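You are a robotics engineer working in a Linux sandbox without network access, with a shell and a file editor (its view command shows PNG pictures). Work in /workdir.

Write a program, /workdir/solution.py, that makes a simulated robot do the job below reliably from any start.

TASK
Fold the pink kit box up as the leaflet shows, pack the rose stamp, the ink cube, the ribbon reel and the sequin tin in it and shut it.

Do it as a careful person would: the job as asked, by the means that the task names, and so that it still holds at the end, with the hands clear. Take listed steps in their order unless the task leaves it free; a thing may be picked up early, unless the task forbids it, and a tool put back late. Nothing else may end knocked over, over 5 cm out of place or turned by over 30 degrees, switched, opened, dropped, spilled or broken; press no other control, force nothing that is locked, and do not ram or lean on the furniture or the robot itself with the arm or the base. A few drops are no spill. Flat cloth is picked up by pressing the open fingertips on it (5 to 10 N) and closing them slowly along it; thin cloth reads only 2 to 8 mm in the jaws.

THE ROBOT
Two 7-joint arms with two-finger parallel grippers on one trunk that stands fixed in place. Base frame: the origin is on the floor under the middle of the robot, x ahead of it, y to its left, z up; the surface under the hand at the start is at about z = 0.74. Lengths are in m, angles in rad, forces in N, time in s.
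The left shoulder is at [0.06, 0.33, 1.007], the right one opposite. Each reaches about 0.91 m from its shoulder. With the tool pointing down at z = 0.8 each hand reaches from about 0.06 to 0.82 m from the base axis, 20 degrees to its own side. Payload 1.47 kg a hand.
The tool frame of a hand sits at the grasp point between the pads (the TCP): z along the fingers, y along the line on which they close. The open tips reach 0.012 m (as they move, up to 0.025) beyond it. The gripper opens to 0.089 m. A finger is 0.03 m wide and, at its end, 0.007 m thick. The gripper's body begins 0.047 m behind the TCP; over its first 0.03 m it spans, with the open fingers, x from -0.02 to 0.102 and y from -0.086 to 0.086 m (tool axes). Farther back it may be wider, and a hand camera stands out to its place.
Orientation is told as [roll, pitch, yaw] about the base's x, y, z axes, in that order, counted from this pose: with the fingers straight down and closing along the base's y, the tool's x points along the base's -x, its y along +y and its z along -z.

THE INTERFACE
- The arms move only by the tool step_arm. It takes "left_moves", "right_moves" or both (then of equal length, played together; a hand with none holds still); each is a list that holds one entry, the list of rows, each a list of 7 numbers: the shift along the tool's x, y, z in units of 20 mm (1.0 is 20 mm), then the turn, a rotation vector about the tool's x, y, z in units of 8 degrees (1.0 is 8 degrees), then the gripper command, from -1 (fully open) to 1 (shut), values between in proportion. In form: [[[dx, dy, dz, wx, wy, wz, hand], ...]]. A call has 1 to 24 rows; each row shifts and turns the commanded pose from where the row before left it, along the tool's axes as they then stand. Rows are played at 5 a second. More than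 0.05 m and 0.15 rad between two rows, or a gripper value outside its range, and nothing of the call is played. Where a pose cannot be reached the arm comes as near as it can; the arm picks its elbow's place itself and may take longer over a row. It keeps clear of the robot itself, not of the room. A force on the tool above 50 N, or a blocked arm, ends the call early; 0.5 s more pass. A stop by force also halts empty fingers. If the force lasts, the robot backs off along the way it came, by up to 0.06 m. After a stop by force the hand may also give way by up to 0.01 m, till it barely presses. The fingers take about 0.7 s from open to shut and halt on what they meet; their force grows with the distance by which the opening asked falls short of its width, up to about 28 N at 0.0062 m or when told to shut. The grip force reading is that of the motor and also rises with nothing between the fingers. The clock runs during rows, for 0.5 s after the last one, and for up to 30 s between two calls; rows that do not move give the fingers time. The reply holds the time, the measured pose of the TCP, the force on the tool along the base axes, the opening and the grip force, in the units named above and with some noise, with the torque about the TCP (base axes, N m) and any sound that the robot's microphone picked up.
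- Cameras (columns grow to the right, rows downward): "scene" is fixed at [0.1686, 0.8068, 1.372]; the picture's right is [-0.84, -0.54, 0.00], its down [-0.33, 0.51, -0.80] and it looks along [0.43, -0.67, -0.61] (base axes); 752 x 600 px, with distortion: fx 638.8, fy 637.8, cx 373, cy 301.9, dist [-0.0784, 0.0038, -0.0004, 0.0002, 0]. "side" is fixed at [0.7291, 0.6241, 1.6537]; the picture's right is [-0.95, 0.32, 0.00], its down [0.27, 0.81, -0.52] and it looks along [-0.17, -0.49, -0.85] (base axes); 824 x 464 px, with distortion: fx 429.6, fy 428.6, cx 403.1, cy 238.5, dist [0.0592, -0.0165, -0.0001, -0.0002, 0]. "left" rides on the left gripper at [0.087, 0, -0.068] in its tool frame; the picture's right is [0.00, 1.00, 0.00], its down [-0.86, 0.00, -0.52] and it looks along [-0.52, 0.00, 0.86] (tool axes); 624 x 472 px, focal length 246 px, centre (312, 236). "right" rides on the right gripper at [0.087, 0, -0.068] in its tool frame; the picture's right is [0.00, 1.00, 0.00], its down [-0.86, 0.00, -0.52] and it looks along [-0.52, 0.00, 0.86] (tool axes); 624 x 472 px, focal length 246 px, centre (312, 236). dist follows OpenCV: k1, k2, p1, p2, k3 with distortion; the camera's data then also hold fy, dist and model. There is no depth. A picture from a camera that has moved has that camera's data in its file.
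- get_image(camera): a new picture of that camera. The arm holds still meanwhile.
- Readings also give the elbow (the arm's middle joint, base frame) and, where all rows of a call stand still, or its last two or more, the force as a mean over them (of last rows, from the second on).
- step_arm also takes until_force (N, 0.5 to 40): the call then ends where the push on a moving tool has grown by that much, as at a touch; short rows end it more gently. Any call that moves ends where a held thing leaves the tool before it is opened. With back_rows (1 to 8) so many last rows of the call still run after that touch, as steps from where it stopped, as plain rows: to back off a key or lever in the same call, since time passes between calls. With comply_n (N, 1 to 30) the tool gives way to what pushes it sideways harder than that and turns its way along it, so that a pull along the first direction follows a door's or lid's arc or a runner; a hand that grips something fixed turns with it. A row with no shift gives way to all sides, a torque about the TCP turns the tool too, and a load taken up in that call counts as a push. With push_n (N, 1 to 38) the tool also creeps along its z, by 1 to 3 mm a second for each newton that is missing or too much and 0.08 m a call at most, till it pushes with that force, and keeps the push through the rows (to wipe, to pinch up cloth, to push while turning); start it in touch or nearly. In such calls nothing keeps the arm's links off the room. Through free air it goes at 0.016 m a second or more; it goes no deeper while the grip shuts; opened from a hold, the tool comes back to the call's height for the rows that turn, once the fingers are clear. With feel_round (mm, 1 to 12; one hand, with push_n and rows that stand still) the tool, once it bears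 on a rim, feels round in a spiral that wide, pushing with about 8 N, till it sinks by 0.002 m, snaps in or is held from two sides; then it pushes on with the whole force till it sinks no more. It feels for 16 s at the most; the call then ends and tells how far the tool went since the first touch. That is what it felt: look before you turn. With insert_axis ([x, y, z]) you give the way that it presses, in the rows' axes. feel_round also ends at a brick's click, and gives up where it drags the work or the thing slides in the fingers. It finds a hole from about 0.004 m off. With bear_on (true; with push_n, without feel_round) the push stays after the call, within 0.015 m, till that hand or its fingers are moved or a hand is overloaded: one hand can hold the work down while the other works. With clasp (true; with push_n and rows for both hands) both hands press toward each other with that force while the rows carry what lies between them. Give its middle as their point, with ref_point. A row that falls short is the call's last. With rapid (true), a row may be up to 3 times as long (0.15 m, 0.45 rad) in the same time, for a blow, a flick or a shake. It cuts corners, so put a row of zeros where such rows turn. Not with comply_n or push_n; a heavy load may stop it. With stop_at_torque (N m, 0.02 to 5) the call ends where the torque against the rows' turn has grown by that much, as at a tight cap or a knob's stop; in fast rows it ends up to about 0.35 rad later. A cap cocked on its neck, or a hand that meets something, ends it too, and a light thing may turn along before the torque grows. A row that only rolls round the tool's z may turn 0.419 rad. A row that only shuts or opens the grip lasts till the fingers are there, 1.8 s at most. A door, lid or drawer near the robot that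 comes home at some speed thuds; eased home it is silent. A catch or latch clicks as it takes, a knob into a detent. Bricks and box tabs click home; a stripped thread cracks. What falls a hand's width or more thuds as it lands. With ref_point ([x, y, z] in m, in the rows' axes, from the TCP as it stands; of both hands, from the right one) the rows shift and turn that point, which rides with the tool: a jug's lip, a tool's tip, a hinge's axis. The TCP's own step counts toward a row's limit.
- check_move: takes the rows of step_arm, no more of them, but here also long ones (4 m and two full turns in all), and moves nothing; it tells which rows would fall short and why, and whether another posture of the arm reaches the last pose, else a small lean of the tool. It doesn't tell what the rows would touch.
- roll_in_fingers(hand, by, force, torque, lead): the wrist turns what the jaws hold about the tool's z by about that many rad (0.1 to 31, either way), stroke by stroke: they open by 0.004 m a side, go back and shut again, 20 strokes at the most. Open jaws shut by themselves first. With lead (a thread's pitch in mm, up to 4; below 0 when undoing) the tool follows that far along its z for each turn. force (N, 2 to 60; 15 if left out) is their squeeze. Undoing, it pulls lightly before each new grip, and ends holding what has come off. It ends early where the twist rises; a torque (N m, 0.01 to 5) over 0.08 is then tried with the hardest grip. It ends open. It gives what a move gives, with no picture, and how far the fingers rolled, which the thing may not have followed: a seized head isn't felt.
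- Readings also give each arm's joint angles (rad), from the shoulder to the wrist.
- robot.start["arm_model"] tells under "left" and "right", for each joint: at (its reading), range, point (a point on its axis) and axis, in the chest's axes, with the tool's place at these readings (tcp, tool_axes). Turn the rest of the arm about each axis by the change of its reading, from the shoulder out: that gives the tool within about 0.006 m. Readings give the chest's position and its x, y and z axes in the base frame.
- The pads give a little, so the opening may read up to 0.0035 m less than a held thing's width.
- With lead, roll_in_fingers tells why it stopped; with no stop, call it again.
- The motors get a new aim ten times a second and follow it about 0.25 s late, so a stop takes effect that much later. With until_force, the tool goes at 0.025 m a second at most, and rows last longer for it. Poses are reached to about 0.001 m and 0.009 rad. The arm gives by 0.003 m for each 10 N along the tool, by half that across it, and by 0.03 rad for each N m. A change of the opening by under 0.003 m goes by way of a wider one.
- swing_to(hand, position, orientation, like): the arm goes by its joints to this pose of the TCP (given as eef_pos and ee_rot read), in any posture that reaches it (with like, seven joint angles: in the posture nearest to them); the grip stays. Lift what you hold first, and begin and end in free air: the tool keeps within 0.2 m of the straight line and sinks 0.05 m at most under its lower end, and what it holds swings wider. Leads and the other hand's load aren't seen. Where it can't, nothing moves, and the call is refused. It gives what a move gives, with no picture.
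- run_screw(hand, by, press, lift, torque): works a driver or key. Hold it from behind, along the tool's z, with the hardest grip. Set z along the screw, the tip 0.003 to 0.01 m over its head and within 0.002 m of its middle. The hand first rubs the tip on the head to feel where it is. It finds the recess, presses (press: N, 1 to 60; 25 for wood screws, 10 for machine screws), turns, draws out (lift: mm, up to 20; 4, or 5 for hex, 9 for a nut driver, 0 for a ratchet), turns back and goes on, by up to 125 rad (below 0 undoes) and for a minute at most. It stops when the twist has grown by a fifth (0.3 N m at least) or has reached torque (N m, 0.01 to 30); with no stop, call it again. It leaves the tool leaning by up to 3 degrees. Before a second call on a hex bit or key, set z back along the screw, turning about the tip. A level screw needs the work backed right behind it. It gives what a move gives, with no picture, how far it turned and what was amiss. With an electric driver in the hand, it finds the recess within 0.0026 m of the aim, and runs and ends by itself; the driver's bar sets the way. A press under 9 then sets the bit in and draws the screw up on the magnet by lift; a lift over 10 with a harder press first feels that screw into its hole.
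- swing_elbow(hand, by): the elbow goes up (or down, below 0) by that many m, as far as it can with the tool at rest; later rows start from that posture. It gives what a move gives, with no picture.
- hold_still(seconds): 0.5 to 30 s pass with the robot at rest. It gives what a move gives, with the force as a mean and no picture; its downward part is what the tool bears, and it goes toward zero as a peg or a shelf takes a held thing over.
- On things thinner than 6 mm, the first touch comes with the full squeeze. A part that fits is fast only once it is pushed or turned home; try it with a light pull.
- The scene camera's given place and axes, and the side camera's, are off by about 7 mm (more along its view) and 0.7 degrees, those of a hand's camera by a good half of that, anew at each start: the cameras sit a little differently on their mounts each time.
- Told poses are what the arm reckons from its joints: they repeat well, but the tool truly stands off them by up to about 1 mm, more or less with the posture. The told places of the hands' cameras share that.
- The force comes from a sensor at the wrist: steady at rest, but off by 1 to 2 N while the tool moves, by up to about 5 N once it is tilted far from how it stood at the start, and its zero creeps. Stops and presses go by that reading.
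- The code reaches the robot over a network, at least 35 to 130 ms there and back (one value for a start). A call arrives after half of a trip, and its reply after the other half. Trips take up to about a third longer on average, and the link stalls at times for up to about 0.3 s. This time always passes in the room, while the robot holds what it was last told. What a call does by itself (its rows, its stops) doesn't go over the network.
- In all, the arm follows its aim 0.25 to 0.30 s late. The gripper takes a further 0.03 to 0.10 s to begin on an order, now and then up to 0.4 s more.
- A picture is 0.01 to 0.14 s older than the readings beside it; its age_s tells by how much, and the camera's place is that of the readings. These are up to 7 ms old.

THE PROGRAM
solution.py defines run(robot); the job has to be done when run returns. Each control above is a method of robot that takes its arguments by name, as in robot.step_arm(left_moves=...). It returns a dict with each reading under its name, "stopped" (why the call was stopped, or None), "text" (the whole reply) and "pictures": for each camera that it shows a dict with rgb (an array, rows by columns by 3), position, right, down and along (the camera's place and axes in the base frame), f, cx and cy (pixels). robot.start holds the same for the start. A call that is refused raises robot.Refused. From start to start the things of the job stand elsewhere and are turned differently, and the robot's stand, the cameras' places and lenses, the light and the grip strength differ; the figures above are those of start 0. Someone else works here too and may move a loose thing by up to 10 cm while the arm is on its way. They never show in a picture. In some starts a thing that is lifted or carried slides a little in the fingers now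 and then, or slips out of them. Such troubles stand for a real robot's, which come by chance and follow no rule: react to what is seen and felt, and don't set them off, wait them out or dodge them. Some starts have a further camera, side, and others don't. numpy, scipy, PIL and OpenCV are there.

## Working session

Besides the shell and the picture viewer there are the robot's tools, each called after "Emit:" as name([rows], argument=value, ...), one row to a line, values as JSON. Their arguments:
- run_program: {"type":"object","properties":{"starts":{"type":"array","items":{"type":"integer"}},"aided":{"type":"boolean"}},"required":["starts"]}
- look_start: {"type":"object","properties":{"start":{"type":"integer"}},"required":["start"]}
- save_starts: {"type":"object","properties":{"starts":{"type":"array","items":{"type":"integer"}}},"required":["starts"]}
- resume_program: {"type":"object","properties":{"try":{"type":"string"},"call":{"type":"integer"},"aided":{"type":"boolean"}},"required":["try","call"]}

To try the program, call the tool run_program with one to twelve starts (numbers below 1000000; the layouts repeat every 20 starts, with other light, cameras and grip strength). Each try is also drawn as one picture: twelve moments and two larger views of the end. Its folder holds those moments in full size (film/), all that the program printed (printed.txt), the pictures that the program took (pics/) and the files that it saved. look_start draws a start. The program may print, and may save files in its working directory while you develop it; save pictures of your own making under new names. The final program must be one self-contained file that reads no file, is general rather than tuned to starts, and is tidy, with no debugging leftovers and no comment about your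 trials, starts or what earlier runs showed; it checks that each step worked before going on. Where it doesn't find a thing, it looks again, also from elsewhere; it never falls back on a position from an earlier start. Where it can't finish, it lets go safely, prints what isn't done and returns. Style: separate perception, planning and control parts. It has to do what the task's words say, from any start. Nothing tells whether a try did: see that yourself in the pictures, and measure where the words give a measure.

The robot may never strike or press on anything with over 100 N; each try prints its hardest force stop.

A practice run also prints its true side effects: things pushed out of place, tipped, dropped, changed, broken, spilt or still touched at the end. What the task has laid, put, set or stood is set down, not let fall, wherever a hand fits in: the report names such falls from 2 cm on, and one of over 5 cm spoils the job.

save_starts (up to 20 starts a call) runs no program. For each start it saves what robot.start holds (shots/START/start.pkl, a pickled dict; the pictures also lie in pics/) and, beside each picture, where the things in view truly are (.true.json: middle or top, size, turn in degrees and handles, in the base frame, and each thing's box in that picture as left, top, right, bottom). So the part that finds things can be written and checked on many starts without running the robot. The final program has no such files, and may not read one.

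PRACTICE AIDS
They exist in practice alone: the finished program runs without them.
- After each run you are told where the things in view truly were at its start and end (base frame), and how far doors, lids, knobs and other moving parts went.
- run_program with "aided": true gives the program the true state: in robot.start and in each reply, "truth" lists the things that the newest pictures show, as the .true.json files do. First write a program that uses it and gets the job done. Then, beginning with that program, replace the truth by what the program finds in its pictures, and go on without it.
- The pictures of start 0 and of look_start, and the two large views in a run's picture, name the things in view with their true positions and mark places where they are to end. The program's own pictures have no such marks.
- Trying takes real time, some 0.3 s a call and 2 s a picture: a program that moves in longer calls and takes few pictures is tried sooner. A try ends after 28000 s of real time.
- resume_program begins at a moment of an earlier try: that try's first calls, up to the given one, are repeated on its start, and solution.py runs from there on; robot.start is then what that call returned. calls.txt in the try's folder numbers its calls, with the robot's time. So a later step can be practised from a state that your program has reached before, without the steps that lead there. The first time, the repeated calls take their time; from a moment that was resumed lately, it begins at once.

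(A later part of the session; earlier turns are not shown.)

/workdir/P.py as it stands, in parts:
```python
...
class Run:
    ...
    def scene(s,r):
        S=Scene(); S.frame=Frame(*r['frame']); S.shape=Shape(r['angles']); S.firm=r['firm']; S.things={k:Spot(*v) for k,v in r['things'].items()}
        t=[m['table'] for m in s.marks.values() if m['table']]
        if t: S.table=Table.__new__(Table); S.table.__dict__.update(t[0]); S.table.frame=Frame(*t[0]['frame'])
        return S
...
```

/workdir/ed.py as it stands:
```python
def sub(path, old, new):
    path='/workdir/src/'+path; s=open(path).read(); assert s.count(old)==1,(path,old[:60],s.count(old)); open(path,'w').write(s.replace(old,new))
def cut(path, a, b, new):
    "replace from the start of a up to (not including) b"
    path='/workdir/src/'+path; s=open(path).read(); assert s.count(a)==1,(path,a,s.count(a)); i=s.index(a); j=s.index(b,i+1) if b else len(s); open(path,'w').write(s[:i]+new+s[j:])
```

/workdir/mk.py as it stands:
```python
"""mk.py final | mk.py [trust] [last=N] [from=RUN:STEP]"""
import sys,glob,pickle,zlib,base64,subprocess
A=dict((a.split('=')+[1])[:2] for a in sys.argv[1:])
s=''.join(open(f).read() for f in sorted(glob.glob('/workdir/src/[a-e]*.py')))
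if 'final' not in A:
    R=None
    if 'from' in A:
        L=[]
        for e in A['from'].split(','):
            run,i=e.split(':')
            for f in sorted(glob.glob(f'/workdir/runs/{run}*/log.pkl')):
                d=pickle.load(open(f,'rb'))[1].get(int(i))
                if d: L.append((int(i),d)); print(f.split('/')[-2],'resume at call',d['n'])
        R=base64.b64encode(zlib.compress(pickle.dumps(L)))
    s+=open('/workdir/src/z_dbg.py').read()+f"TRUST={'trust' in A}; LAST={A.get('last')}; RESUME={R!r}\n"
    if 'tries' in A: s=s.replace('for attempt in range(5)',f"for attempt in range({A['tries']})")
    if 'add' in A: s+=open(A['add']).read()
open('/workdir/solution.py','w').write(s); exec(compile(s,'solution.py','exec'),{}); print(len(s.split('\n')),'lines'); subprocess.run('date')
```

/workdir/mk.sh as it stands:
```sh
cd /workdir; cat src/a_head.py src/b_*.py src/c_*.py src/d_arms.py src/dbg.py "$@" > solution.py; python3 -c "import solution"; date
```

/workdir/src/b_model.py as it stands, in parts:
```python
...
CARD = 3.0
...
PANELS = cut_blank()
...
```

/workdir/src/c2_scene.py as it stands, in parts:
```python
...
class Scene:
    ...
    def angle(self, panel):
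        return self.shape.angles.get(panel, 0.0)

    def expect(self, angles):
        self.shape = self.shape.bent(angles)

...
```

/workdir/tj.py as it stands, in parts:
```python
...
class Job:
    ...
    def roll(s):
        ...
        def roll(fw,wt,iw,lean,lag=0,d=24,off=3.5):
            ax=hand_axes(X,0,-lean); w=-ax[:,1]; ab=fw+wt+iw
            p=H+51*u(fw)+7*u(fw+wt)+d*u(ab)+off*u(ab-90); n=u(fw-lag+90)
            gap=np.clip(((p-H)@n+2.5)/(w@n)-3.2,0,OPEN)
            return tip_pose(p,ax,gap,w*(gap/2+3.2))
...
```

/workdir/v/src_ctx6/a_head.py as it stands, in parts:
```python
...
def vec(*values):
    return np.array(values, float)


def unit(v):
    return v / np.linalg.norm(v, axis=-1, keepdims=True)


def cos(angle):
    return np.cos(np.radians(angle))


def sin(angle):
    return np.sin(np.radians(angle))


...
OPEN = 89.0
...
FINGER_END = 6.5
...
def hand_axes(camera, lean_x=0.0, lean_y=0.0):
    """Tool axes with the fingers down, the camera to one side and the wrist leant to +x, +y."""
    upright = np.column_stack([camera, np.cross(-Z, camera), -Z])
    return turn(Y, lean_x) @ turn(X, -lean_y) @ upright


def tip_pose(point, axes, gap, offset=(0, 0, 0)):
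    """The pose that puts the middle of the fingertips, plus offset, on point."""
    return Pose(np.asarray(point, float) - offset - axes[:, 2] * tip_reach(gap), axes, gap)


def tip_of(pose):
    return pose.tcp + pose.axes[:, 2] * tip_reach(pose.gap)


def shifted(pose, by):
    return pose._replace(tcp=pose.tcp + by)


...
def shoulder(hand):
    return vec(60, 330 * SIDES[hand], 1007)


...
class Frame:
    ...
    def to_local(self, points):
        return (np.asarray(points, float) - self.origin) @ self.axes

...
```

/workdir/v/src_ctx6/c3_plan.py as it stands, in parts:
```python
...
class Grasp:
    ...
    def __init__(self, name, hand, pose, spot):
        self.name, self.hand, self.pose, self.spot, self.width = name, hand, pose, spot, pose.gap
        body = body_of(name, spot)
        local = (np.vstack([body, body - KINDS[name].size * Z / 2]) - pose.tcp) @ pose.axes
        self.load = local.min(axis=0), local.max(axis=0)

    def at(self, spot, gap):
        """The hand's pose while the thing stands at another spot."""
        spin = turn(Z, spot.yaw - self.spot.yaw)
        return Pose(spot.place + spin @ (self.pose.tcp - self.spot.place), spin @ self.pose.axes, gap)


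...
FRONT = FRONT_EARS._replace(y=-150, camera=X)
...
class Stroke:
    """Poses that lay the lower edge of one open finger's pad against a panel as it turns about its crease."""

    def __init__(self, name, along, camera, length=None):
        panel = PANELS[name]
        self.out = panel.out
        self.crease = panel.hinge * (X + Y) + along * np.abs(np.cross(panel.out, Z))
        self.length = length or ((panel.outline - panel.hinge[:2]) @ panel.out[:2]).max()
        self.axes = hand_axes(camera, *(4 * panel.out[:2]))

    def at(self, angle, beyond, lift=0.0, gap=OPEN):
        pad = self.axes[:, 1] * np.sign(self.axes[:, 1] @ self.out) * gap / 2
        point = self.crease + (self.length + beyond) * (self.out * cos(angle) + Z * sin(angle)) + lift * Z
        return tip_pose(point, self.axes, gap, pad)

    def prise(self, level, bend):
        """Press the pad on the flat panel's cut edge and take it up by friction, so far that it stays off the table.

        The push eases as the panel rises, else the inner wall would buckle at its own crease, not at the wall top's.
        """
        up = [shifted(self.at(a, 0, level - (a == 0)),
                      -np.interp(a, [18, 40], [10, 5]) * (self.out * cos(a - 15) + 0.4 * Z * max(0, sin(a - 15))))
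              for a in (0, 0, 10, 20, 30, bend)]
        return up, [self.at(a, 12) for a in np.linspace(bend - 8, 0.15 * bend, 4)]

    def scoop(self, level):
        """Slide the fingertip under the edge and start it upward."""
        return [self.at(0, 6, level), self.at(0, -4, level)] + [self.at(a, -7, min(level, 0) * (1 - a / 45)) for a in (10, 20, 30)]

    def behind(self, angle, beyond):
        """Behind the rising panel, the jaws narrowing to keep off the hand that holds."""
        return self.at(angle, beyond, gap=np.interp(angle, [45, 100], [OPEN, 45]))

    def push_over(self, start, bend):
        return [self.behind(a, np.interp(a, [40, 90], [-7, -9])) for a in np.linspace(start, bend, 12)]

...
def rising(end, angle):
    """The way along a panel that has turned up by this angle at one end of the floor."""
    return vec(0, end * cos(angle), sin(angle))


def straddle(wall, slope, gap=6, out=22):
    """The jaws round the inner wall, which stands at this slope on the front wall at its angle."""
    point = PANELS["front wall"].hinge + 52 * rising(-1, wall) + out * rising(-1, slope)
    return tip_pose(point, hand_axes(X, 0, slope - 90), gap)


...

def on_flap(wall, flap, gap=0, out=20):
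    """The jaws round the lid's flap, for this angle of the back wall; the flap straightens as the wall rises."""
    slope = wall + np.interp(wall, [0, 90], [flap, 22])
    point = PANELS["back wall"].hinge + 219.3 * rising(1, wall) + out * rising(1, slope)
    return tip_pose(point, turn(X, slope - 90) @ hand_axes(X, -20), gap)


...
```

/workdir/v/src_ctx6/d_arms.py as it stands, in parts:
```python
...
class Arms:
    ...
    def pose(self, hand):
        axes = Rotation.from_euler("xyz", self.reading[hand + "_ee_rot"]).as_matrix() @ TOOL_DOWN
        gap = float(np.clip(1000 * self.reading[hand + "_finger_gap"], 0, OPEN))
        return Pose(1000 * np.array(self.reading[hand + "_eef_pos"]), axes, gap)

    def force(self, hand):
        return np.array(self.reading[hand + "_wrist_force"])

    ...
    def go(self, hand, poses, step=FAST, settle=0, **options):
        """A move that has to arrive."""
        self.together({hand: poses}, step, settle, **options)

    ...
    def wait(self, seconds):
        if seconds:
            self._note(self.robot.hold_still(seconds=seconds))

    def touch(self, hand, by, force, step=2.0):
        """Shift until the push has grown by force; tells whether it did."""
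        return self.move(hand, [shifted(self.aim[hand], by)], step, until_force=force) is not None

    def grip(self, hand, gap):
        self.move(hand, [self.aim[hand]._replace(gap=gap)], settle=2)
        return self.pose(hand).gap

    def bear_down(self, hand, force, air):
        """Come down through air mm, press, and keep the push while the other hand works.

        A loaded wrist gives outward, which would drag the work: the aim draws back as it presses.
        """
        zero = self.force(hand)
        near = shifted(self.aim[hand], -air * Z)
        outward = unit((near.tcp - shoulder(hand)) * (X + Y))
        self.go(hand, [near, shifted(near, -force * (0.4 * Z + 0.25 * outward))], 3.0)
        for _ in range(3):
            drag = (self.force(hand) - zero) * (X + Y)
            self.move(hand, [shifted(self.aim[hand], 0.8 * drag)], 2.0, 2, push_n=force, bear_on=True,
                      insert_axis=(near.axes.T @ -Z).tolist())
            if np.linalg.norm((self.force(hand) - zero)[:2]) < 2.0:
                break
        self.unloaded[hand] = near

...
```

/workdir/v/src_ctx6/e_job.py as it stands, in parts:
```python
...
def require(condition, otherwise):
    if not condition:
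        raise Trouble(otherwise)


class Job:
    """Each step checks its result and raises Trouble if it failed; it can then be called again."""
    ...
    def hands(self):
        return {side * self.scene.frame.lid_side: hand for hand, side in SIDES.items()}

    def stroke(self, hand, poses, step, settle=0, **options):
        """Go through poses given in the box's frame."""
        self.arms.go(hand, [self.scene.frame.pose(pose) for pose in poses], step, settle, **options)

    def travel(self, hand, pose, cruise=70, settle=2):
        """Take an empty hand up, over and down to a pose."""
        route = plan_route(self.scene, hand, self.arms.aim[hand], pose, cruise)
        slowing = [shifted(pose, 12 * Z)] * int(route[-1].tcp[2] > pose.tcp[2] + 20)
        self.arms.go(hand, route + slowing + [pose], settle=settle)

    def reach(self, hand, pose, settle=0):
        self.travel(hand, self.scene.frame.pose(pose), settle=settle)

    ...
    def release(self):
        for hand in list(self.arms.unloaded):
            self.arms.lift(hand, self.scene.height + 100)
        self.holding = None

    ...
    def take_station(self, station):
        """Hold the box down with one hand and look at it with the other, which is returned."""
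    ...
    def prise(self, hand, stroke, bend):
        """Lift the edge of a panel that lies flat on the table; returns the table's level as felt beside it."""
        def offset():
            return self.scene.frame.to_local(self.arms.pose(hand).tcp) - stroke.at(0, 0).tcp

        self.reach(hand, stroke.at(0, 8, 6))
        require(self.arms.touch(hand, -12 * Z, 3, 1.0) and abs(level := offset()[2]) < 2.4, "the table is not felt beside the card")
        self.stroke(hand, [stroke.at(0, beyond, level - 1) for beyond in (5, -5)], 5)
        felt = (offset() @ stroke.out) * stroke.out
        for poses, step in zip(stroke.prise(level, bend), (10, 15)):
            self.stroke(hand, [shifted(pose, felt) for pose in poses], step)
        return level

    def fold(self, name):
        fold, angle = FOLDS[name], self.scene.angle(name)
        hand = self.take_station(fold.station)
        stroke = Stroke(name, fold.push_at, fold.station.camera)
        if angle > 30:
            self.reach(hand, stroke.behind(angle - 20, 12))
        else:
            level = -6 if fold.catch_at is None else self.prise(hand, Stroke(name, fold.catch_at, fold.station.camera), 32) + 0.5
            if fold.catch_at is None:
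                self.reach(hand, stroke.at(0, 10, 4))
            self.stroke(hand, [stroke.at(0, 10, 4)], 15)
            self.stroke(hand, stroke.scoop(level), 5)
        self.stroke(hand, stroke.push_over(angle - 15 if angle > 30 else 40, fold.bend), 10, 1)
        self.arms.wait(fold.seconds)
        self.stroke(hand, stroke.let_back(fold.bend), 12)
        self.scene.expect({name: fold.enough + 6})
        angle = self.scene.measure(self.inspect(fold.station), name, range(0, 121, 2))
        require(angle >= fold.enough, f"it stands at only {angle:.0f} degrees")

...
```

```bash
cd /workdir
cat > v/ed1.py <<'EOF'
from ed import *
cut('c3_plan.py','        """Press the pad on the flat','        return up,','''        """Press the pad on the flat panel's cut edge and take it up by friction, so far that it stays off the table."""
        up = [shifted(self.at(a, 0, level - (a == 0)), -11 * (self.out * cos(a - 15) + 0.4 * Z * max(0, sin(a - 15))))
              for a in (0, 0, 10, 20, 30, bend)]
''')
sub('c3_plan.py','self.at(0, -4, level)] + [self.at(a, -7,','self.at(0, -9, level)] + [self.at(a, -9,')
sub('c3_plan.py','np.interp(a, [40, 90], [-7, -9])','-9')
sub('c3_plan.py','def __init__(self, name, along, camera, length=None):','def __init__(self, name, along, camera):')
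sub('c3_plan.py','length or ((panel','((panel')
cut('c3_plan.py','def straddle','def on_flap','''def backing(crease, slope, out, gap, lean):
    """The outer pad's lower edge behind a panel that rises from this crease at the front, so far out from it."""
    axes = hand_axes(X, 0, -lean)
    point = crease + out * rising(-1, slope) + CARD / 2 * rising(-1, slope - 90)
    return tip_pose(point, axes, gap, axes[:, 1] * max(gap, CARD) / 2)


def on_inner_wall(wall, slope, out=16, gap=0):
    """The jaws round the inner wall, which stands at this slope on the front wall at its angle."""
    return backing(PANELS["front wall"].hinge + 58 * rising(-1, wall), slope, out, gap, min(90 - slope, 30))


def on_front_wall(wall, out, gap, lean):
    """The outer pad behind the front wall, pressing it on the sides once it is upright; the other finger is over the inner wall."""
    return shifted(backing(PANELS["front wall"].hinge, wall, out, gap, lean), 2.5 * (wall == 90) * Y)


WALL_UP = [(22, 75, 60, 35), (22, 48, 60, 35), (40, 46, 60, 35), (60, 46, 60, 40), (78, 46, 60, 45), (90, 46, 52, 45)]
ROLL_OVER = [(90, 36, 42, 45), (90, 22, 42, 45), (90, 24, 34, 30), (90, 24, 26, 15), (90, 21, 21, 2), (90, 21, 14, 0)]


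''')
cut('d_arms.py','    def bear_down','        for _ in range(3):\n            drag','''    def give(self, hand, force):
        """How far past its place the hand must aim to press down with this force; a loaded wrist also gives outward."""
        outward = unit((self.aim[hand].tcp - shoulder(hand)) * (X + Y))
        return -force * (0.4 * Z + 0.25 * outward)

    def bear_down(self, hand, force, air):
        """Come down through air mm, press without dragging, and keep the push while the other hand works."""
        zero = self.force(hand)
        near = shifted(self.aim[hand], -air * Z)
        self.go(hand, [near, shifted(near, self.give(hand, force))], 3.0)
''')
cut('e_job.py','    def stroke(self','    def travel(self','''    def stroke(self, hand, poses, step, settle=0, pressing=0, **options):
        """Go through poses given in the box's frame, pressing down by so many newtons."""
        give = self.arms.give(hand, pressing)
        self.arms.go(hand, [shifted(self.scene.frame.pose(pose), give) for pose in poses], step, settle, **options)

''')
EOF
./py v/ed1.py
cat > x1.py <<'EOF'
FINE=('IW','WT','FW')
def crease_front(self):
    hand = self.take_station(FRONT)
    stroke = Stroke("inner wall", 0, X)
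    self.stroke(hand, stroke.scoop(self.prise(hand, stroke, 42)), 5)
    self.stroke(hand, [on_inner_wall(0, *s) for s in ((45, 38, 60), (58, 34, 35), (60, 16, 12))], 6, 1)
    require(0.8 < self.arms.grip(hand, 0) < 8, "the inner wall is not in the jaws")
    for a in (70, 90, 105, 120):
        self.stroke(hand, [on_inner_wall(0, a)], 3, pressing=18)
    self.arms.wait(5)
    self.stroke(hand, [on_inner_wall(0, 105)], 3)
    self.stroke(hand, [on_inner_wall(*s) for s in ((20, 100), (42, 108), (65, 120))], 8, 1)
    self.stroke(hand, [on_inner_wall(32, 98)], 12)
    self.arms.grip(hand, 30)
    self.stroke(hand, [on_inner_wall(28, 90, 66, 30)], 20)
    self.scene.expect({"front wall": 30, "wall top": 8, "inner wall": 60})
def lock_front(self):
    arms, hand = self.arms, self.take_station(FRONT)
    self.reach(hand, on_front_wall(*WALL_UP[0]))
    self.stroke(hand, [on_front_wall(*state) for state in WALL_UP], 8)
    for state in ROLL_OVER:
        self.stroke(hand, [on_front_wall(*state)], 7)
        require(arms.force(hand)[2] < 32, "the inner wall jams")
    self.stroke(hand, [on_front_wall(90, 17, 10.5, 0)], 1)
    self.stroke(hand, [on_front_wall(90, 13, 7, 0)], 1)
    arms.grip(hand, 30)
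    self.scene.expect({"front wall": 90, "wall top": 90, "inner wall": 90})
    self.reach(hand, tip_pose([0, -84, 64], hand_axes(-Y), 0))
    arms.touch(hand, -28 * Z, 25, 1.5)
Job.crease_front, Job.raise_front, Job.lock_front = crease_front, lambda s: 0, lock_front
EOF
./py mk.py tries=1 last=11 from=047_start57:8 add=x1.py
```

```text
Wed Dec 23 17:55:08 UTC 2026
047_start57 resume at call 162
1698 lines
```

Emit:
resume_program(try="047_start57", call=162, aided=true)

```text
start 57: the program ran to its end; ended at 401 s after 39 calls; force stops 0; side effects: kit box is still touched; kit box left front ear is still touched; picture: runs/051_start57/film.png
truly, at the start (base frame, m): pink kit box middle [0.567, -0.015, 0.741], turned -174.0 degrees; rose stamp middle [0.541, -0.428, 0.751], turned 18.0 degrees; pink kit box inside top [0.568, -0.017, 0.743], turned -174.0 degrees; ink cube middle [0.54, 0.239, 0.75], turned 62.0 degrees; ribbon reel middle [0.455, -0.435, 0.75], turned -65.0 degrees; sequin tin middle [0.557, 0.35, 0.751], turned -29.0 degrees; pink kit box right front ear middle [0.447, 0.088, 0.741], turned to -0.0 degrees (shut 90.0, open 0.0); pink kit box inner wall middle [0.55, 0.156, 0.741], turned to 0.0 degrees (shut 90.0, open 0.0); pink kit box wall top middle [0.553, 0.128, 0.741], turned to -0.0 degrees (shut 90.0, open 0.0); pink kit box right back ear middle [0.47, -0.14, 0.741], turned to 0.0 degrees (shut 90.0, open 0.0); pink kit box front wall middle [0.556, 0.099, 0.741], turned to -0.0 degrees (shut 90.0, open 0.0); pink kit box right lid wing middle [0.492, -0.252, 0.741], turned to 0.0 degrees (shut 90.0, open 0.0); pink kit box right side middle [0.458, -0.026, 0.741], turned to 0.0 degrees (shut 90.0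, open 0.0); pink kit box lid middle [0.591, -0.238, 0.741], turned to 0.0 degrees (shut 90.0, open 0.0); pink kit box back wall middle [0.579, -0.129, 0.741], turned to -0.0 degrees (shut 90.0, open 0.0); pink kit box left front ear middle [0.664, 0.111, 0.741], turned to -0.0 degrees (shut 90.0, open 0.0)
truly, at the end (base frame, m): pink kit box middle [0.437, 0.004, 0.741], turned -169.0 degrees; rose stamp middle [0.541, -0.428, 0.751], turned 18.0 degrees; pink kit box inside top [0.437, 0.003, 0.743], turned -169.0 degrees; ink cube middle [0.587, 0.272, 0.75], turned 60.0 degrees; ribbon reel middle [0.455, -0.435, 0.75], turned -65.0 degrees; sequin tin middle [0.557, 0.35, 0.751], turned -29.0 degrees; pink kit box inner wall middle [0.412, 0.136, 0.797], turned to 67.7 degrees (shut 90.0, open 0.0); pink kit box left front ear middle [0.477, 0.102, 0.769], turned to 84.9 degrees (shut 90.0, open 0.0); pink kit box front wall middle [0.416, 0.113, 0.755], turned to 32.1 degrees (shut 90.0, open 0.0); pink kit box wall top middle [0.412, 0.137, 0.771], turned to 0.7 degrees (shut 90.0, open 0.0); pink kit box right back ear middle [0.396, -0.092, 0.769], turned to 86.1 degrees (shut 90.0, open 0.0); pink kit box left back ear middle [0.51, -0.072, 0.769], turned to 83.6 degrees (shut 90.0, open 0.0); pink kit box back wall middle [0.458, -0.108, 0.742], turned to 0.3 degrees (shut 90.0, open 0.0); pink kit box right front ear middle [0.364, 0.081, 0.77], turned to 84.1 degrees (shut 90.0, open 0.0); pink kit box left side middle [0.522, 0.021, 0.767], turned to 84.9 degrees (shut 90.0, open 0.0); pink kit box right side middle [0.352, -0.012, 0.767], turned to 84.8 degrees (shut 90.0, open 0.0)
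truly, parts that move: pink kit box right front ear turns from 90 (shut) to 0 (open) degrees: -0 at the start, -0 to 108.4 on the way, 84.1 at the end; pink kit box inner wall turns from 90 (shut) to 0 (open) degrees: 0 at the start, 0 to 118.6 on the way, 67.7 at the end; pink kit box wall top turns from 90 (shut) to 0 (open) degrees: -0 at the start, -13.2 to 15.3 on the way, 0.7 at the end; pink kit box right back ear turns from 90 (shut) to 0 (open) degrees: 0 at the start, 0 to 86.4 on the way, 86.1 at the end; pink kit box front wall turns from 90 (shut) to 0 (open) degrees: -0 at the start, -0.1 to 86.6 on the way, 32.1 at the end; pink kit box right lid wing turns from 90 (shut) to 0 (open) degrees: 0 at the start, 0 to 0 on the way, 0 at the end; pink kit box right side turns from 90 (shut) to 0 (open) degrees: 0 at the start, 0 to 92 on the way, 84.8 at the end; pink kit box lid turns from 90 (shut) to 0 (open) degrees: 0 at the start, 0 to 0 on the way, 0 at the end
201 DONE t 401
```

```bash
cd /workdir; ./lg 051 8 99
```

```text
STEP 8 crease the top of the front wall call 162 t 0
F165 q0.94 err 0.3,-0.1,-0.1 
 167 touch l -0.9,-159.9,3.4 g88.9 F0.4,0.4,-0.2  
 168 prise l 0.7,-151.2,3.5 g89.0 F0.2,-6.6,2.9  
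 169 prise l 0.5,-137.0,35.9 g89.0 F-2.6,-14.6,7.8 b442,11,180 IW=25.4 WT=15.1
 170 prise l 0.8,-163.1,9.0 g88.9 F0.4,0.3,-0.1  IW=7.5 WT=0.7
 171 crease_front l 1.3,-142.6,23.2 g89.0 F1.4,-8.3,2.0  IW=19.8 WT=10.6
 172 crease_front l 0.6,-151.1,16.8 g9.9 F1.5,3.5,0.0  IW=24.4 WT=13.8 FW=10.3
 173 grip l 0.5,-148.0,18.0 g3.3 F2.1,7.3,-0.2  IW=34.8 WT=15.3 FW=8.2
 174 crease_front l -1.3,-149.4,11.0 g3.3 F4.3,11.6,2.2 b442,12,-180 IW=52.6 WT=14.5 FW=0.7
 175 crease_front l -1.6,-147.3,11.2 g3.3 F2.2,5.7,1.9 b441,13,-180 IW=74.8 WT=13.8 FW=0.1
 176 crease_front l -1.5,-145.2,11.0 g3.3 F3.0,0.8,1.9  IW=90.6 WT=13.2
 177 crease_front l -1.6,-143.4,9.9 g3.3 F4.2,-1.0,4.5  IW=108.3 WT=11.5
 179 crease_front l -1.3,-144.8,15.8 g3.3 F-1.9,-1.3,-0.3  IW=90.7 WT=8.5 FW=5.5
 180 crease_front l 0.3,-107.5,65.9 g2.9 F0.2,-0.6,-5.4 b442,13,180 tilt1 IW=48.9 WT=3.2 FW=66.3 LFE=85 RFE=86
 181 crease_front l 0.6,-133.4,46.8 g3.3 F0.9,6.8,-6.0 b442,13,180 IW=55.4 WT=2.7 FW=38.9 LFE=83 RFE=84
 182 grip l 0.5,-132.0,47.3 g29.9 F0.7,0.3,0.0  IW=54.8 FW=30.5
 183 crease_front l 0.7,-127.8,94.7 g29.9 F0.5,0.4,-0.4  
STEP 9 raise the front wall call 183 t 370
STEP 10 roll the inner wall over and lock it call 183 t 370
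F186 q0.35 err 0.4,0.3,0.4 
 188 lock_front l 1.0,-72.3,67.7 g56.3 F-2.5,-4.1,2.6  IW=53.2 WT=-3.6 FW=86.6 LS=82 RS=85 LFE=89 RFE=89
 189 lock_front l 1.2,-80.1,64.9 g54.3 F-13.5,-12.9,28.4  IW=74.8 WT=-13.2 FW=77.8 LFE=87
 190 lock_front l 3.1,-84.7,39.7 g49.5 F-2.9,-16.1,4.8 b444,11,180 IW=110.5 WT=-0.9 FW=55.5 LFE=83 RFE=84
 191 lock_front l 3.0,-80.1,35.6 g46.0 F0.6,-9.7,1.6 b443,10,180 IW=117.4 WT=0.1 FW=62.6 LS=89 RS=89 LFE=92 RFE=87
 192 lock_front l 2.4,-74.9,32.3 g45.1 F2.8,-1.9,-0.1  IW=118.6 WT=-0.4 FW=71.9 LS=92 RS=92 LFE=104 RFE=105
 193 lock_front l 2.4,-75.6,28.2 g48.0 F3.0,-0.6,2.3  IW=113.3 WT=4.1 FW=75.4 RFE=108
 194 lock_front l 2.3,-76.0,28.2 g48.4 F2.7,4.9,2.7  IW=112.9 FW=76.2
 195 lock_front l 2.4,-76.0,28.1 g48.4 F-0.8,4.3,11.1  FW=76.5
 196 lock_front l 2.4,-76.3,28.0 g48.4 F-4.9,5.1,18.6  WT=4.6 FW=76.2 LFE=102
 197 grip l 2.5,-75.9,28.1 g48.4 F-1.1,1.0,0.0  IW=112.1 WT=4.9 FW=76.5 LS=90 RS=88 LFE=97 RFE=88
  [198] stopped in row 11 (left hand): the held thing left the tool; the commanded pose is now the measured one
  [199] stopped in row 5 (left hand): the held thing left the tool; the commanded pose is now the measured one
 201 touch l -2.4,-82.3,39.3 g0.0 F-10.2,1.2,10.1  LS=85 LFE=85
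PRINT 201 DONE t 401
```

```bash
cd /workdir
cat > v/ed1.py <<'EOF'
from ed import *
cut('c3_plan.py','def on_front_wall','def on_flap','''ROLL_AT, PRESS_AT = 40, -58  # x of the two hands on the front wall


def rolling(wall, top, inner, lean, lag=0, out=24, off=3.5):
    """One finger behind the front wall and the other's tip on the inner wall, for these three crease angles."""
    axes, hinge, slope = hand_axes(X, 0, -lean), PANELS["front wall"].hinge, wall + top + inner
    point = 51 * rising(-1, wall) + 7 * rising(-1, wall + top) + out * rising(-1, slope) + off * rising(-1, slope - 90)
    closing, normal = -axes[:, 1], rising(-1, wall - lag + 90)
    gap = np.clip((point @ normal + 2.5) / (closing @ normal) - FINGER_END / 2, 0, OPEN)
    return tip_pose(hinge + ROLL_AT * X + point, axes, gap, closing * (gap + FINGER_END) / 2)


ROLL_UP = [(36, 2, 60, 45, 5), (48, 3, 68, 45, 5), (58, 5, 78, 45, 5), (66, 6, 86, 45, 2), (78, 6, 76, 45, -1), (90, 6, 66, 45, -5)]
ROLL_OVER = [(90, 9, 85, 45, -6), (90, 12, 105, 40, -7), (90, 14, 125, 28, -8), (90, 28, 130, 12, -7, 28), (90, 45, 125, 0, -5, 34)]


def round_front_wall(gap):
    return shifted(backing(PANELS["front wall"].hinge, 90, 21, gap, 0), vec(ROLL_AT, 2, 0))


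def over_wall_top(y, z):
    return tip_pose([PRESS_AT, y, z], hand_axes(Y, -25), 0)


''')
sub('c3_plan.py','''        up = [shifted(self.at(a, 0, level - (a == 0)), -11 * (self.out * cos(a - 15) + 0.4 * Z * max(0, sin(a - 15))))
              for a in (0, 0, 10, 20, 30, bend)]
        return up, [self.at(a, 12) for a in np.linspace(bend - 8, 0.15 * bend, 4)]
''','''        return [shifted(self.at(a, 0, level - (a == 0)), -11 * (self.out * cos(a - 15) + 0.4 * Z * max(0, sin(a - 15))))
                for a in (0, 0, 10, 20, 30, bend)]

    def let_down(self):
        return [self.at(a, 12) for a in (24, 18, 11, 5)]
''')
cut('e_job.py','        for poses, step in zip(stroke.prise','        return level','''        self.stroke(hand, [shifted(pose, felt) for pose in stroke.prise(level, bend)], 10)
''')
cut('e_job.py','        if angle > 30:\n            self.reach','        self.stroke(hand, stroke.push_over','''        if angle > 30:
            self.reach(hand, stroke.behind(angle - 20, 12))
        elif fold.catch_at is None:
            self.reach(hand, stroke.at(0, 10, 4), settle=2)
            self.stroke(hand, stroke.scoop(-6), 5)
        else:
            catch = Stroke(name, fold.catch_at, fold.station.camera)
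            level = self.prise(hand, catch, 32) + 0.5
            self.stroke(hand, catch.let_down(), 15)
            self.stroke(hand, [stroke.at(0, 10, 4), stroke.at(0, 7, level)], 15)
            self.stroke(hand, stroke.scoop(level), 5)
''')
EOF
./py v/ed1.py
cat > x1.py <<'EOF'
FINE=('IW','WT','FW')
def crease_front(self):
    arms, hand = self.arms, self.take_station(FRONT)
    self.prise(hand, Stroke("inner wall", 0, X), 44)
    self.stroke(hand, [on_inner_wall(0, *s) for s in ((55, 38, 75), (68, 36, 50))], 4)
    self.stroke(hand, [on_inner_wall(0, *s) for s in ((75, 30, 30), (75, 16, 12))], 5, 1)
    require(0.8 < arms.grip(hand, 0) < 8, "the inner wall is not in the jaws")
    self.stroke(hand, [on_inner_wall(0, 90)], 5)
    arms.touch(hand, -15 * Z, 12, 1.5)
    out = self.scene.frame.to_local(tip_of(arms.pose(hand)))[2] - CARD / 2
    self.stroke(hand, [on_inner_wall(0, a, out) for a in (90, 105, 120)], 3, 2, pressing=14)
    self.stroke(hand, [on_inner_wall(*s, out) for s in ((0, 105), (20, 100), (42, 108), (65, 120))], 8, 1)
    self.stroke(hand, [on_inner_wall(32, 98, out)], 12)
    self.arms.grip(hand, 30)
    self.stroke(hand, [on_inner_wall(28, 90, 66, 30)], 20)
    self.scene.expect({"front wall": 30, "wall top": 3, "inner wall": 55})
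def lock_front(self):
    arms, hand = self.arms, self.take_station(FRONT)
    self.reach(hand, rolling(28, 0, 55, 45, 0, 70, 20))
    self.stroke(hand, [rolling(28, 0, 55, 45, 0, 24, 18)], 20)
    for state in ROLL_UP+ROLL_OVER:
        self.stroke(hand, [rolling(*state)], 7)
        require(arms.force(hand)[2] < 32, "the inner wall jams")
    self.stroke(hand, [round_front_wall(13)], 5, 1)
    other = self.hands[1]
    self.release()
    self.stroke(other, [over_wall_top(55, 100), over_wall_top(-84, 85), over_wall_top(-84, 68)], 20)
    arms.bear_down(other, 18, 6)
    for gap in (12, 11, 10, 9):
        self.stroke(hand, [round_front_wall(gap)], 5, 2)
    arms.grip(hand, 30)
    arms.wait(2)
    self.scene.expect({"front wall": 90, "wall top": 90, "inner wall": 90})
Job.crease_front, Job.raise_front, Job.lock_front = crease_front, lambda s: 0, lock_front
EOF
./py mk.py tries=1 last=11 from=047_start57:8 add=x1.py
```

```text
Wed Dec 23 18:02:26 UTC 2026
047_start57 resume at call 162
1721 lines
```

Emit:
resume_program(try="047_start57", call=162, aided=true)

```text
start 57: the program ran to its end; ended at 347 s after 12 calls; force stops 1, the hardest at 52 N; side effects: none; picture: runs/052_start57/film.png
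truly, at the start (base frame, m): pink kit box middle [0.567, -0.015, 0.741], turned -174.0 degrees; rose stamp middle [0.541, -0.428, 0.751], turned 18.0 degrees; pink kit box inside top [0.568, -0.017, 0.743], turned -174.0 degrees; ink cube middle [0.54, 0.239, 0.75], turned 62.0 degrees; ribbon reel middle [0.455, -0.435, 0.75], turned -65.0 degrees; sequin tin middle [0.557, 0.35, 0.751], turned -29.0 degrees; pink kit box right front ear middle [0.447, 0.088, 0.741], turned to -0.0 degrees (shut 90.0, open 0.0); pink kit box inner wall middle [0.55, 0.156, 0.741], turned to 0.0 degrees (shut 90.0, open 0.0); pink kit box wall top middle [0.553, 0.128, 0.741], turned to -0.0 degrees (shut 90.0, open 0.0); pink kit box right back ear middle [0.47, -0.14, 0.741], turned to 0.0 degrees (shut 90.0, open 0.0); pink kit box front wall middle [0.556, 0.099, 0.741], turned to -0.0 degrees (shut 90.0, open 0.0); pink kit box right lid wing middle [0.492, -0.252, 0.741], turned to 0.0 degrees (shut 90.0, open 0.0); pink kit box right side middle [0.458, -0.026, 0.741], turned to 0.0 degrees (shut 90.0, open 0.0); pink kit box lid middle [0.591, -0.238, 0.741], turned to 0.0 degrees (shut 90.0, open 0.0); pink kit box back wall middle [0.579, -0.129, 0.741], turned to -0.0 degrees (shut 90.0, open 0.0); pink kit box left front ear middle [0.664, 0.111, 0.741], turned to -0.0 degrees (shut 90.0, open 0.0)
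truly, at the end (base frame, m): pink kit box middle [0.446, 0.006, 0.741], turned 179.0 degrees; rose stamp middle [0.541, -0.428, 0.751], turned 18.0 degrees; pink kit box inside top [0.446, 0.004, 0.743], turned 179.0 degrees; ink cube middle [0.587, 0.272, 0.75], turned 60.0 degrees; ribbon reel middle [0.455, -0.435, 0.75], turned -65.0 degrees; sequin tin middle [0.557, 0.35, 0.751], turned -29.0 degrees; pink kit box inner wall middle [0.45, 0.175, 0.754], turned to 27.1 degrees (shut 90.0, open 0.0); pink kit box left back ear middle [0.503, -0.084, 0.77], turned to 83.8 degrees (shut 90.0, open 0.0); pink kit box right back ear middle [0.387, -0.081, 0.769], turned to 86.3 degrees (shut 90.0, open 0.0); pink kit box wall top middle [0.45, 0.149, 0.742], turned to 0.8 degrees (shut 90.0, open 0.0); pink kit box front wall middle [0.449, 0.12, 0.742], turned to 0.1 degrees (shut 90.0, open 0.0); pink kit box right front ear middle [0.392, 0.096, 0.769], turned to 84.0 degrees (shut 90.0, open 0.0); pink kit box left side middle [0.533, 0.004, 0.767], turned to 84.1 degrees (shut 90.0, open 0.0); pink kit box left front ear middle [0.506, 0.094, 0.77], turned to 83.0 degrees (shut 90.0, open 0.0); pink kit box right side middle [0.361, 0.008, 0.767], turned to 86.7 degrees (shut 90.0, open 0.0); pink kit box back wall middle [0.444, -0.109, 0.742], turned to 0.0 degrees (shut 90.0, open 0.0)
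truly, parts that move: pink kit box right front ear turns from 90 (shut) to 0 (open) degrees: -0 at the start, -0 to 84.1 on the way, 84 at the end; pink kit box inner wall turns from 90 (shut) to 0 (open) degrees: 0 at the start, 0 to 48.1 on the way, 27.1 at the end; pink kit box wall top turns from 90 (shut) to 0 (open) degrees: -0 at the start, -0.7 to 14.2 on the way, 0.8 at the end; pink kit box right back ear turns from 90 (shut) to 0 (open) degrees: 0 at the start, 0 to 86.4 on the way, 86.3 at the end; pink kit box front wall turns from 90 (shut) to 0 (open) degrees: -0 at the start, -0.2 to 0.1 on the way, 0.1 at the end; pink kit box right lid wing turns from 90 (shut) to 0 (open) degrees: 0 at the start, 0 to 0 on the way, 0 at the end; pink kit box right side turns from 90 (shut) to 0 (open) degrees: 0 at the start, 0 to 86.7 on the way, 86.7 at the end; pink kit box lid turns from 90 (shut) to 0 (open) degrees: 0 at the start, 0 to 0 on the way, 0 at the end
171 Could not crease the top of the front wall: stopped in row 6 (left hand): the force on the tool passed its limit at 52 N (the readings are from after the stop); the commanded pose is now the measured one
174 GAVE UP crease the top of the front wall
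```

```bash
cd /workdir; ./lg 052 8 99
```

```text
STEP 8 crease the top of the front wall call 162 t 0
F165 q0.94 err 0.3,-0.1,-0.1 
 167 touch l -0.6,-160.3,3.8 g88.9 F0.4,0.5,-0.2  
 168 prise l 0.6,-151.0,3.0 g89.0 F0.6,-8.7,2.1 b442,12,180 
 169 prise l 0.4,-134.5,37.8 g89.0 F-2.1,-13.9,8.3 b442,10,180 IW=29.9 WT=14.2
 170 crease_front l 1.9,-146.8,49.9 g53.2 F-5.4,-15.3,15.3 b443,9,179 IW=48.1 WT=5.8
 171 crease_front l 4.6,-161.7,38.8 g20.9 F0.8,-0.1,0.0 b445,5,179 IW=27.2 WT=0.8
  [171] stopped in row 6 (left hand): the force on the tool passed its limit at 52 N (the readings are from after the stop); the commanded p
PRINT 171 Could not crease the top of the front wall: stopped in row 6 (left hand): the force on the tool passed its limit at 52 N (the read
 172 grip l 5.0,-161.5,40.7 g34.8 F0.4,0.2,0.0 b446,6,179 
PRINT 174 GAVE UP crease the top of the front wall
```

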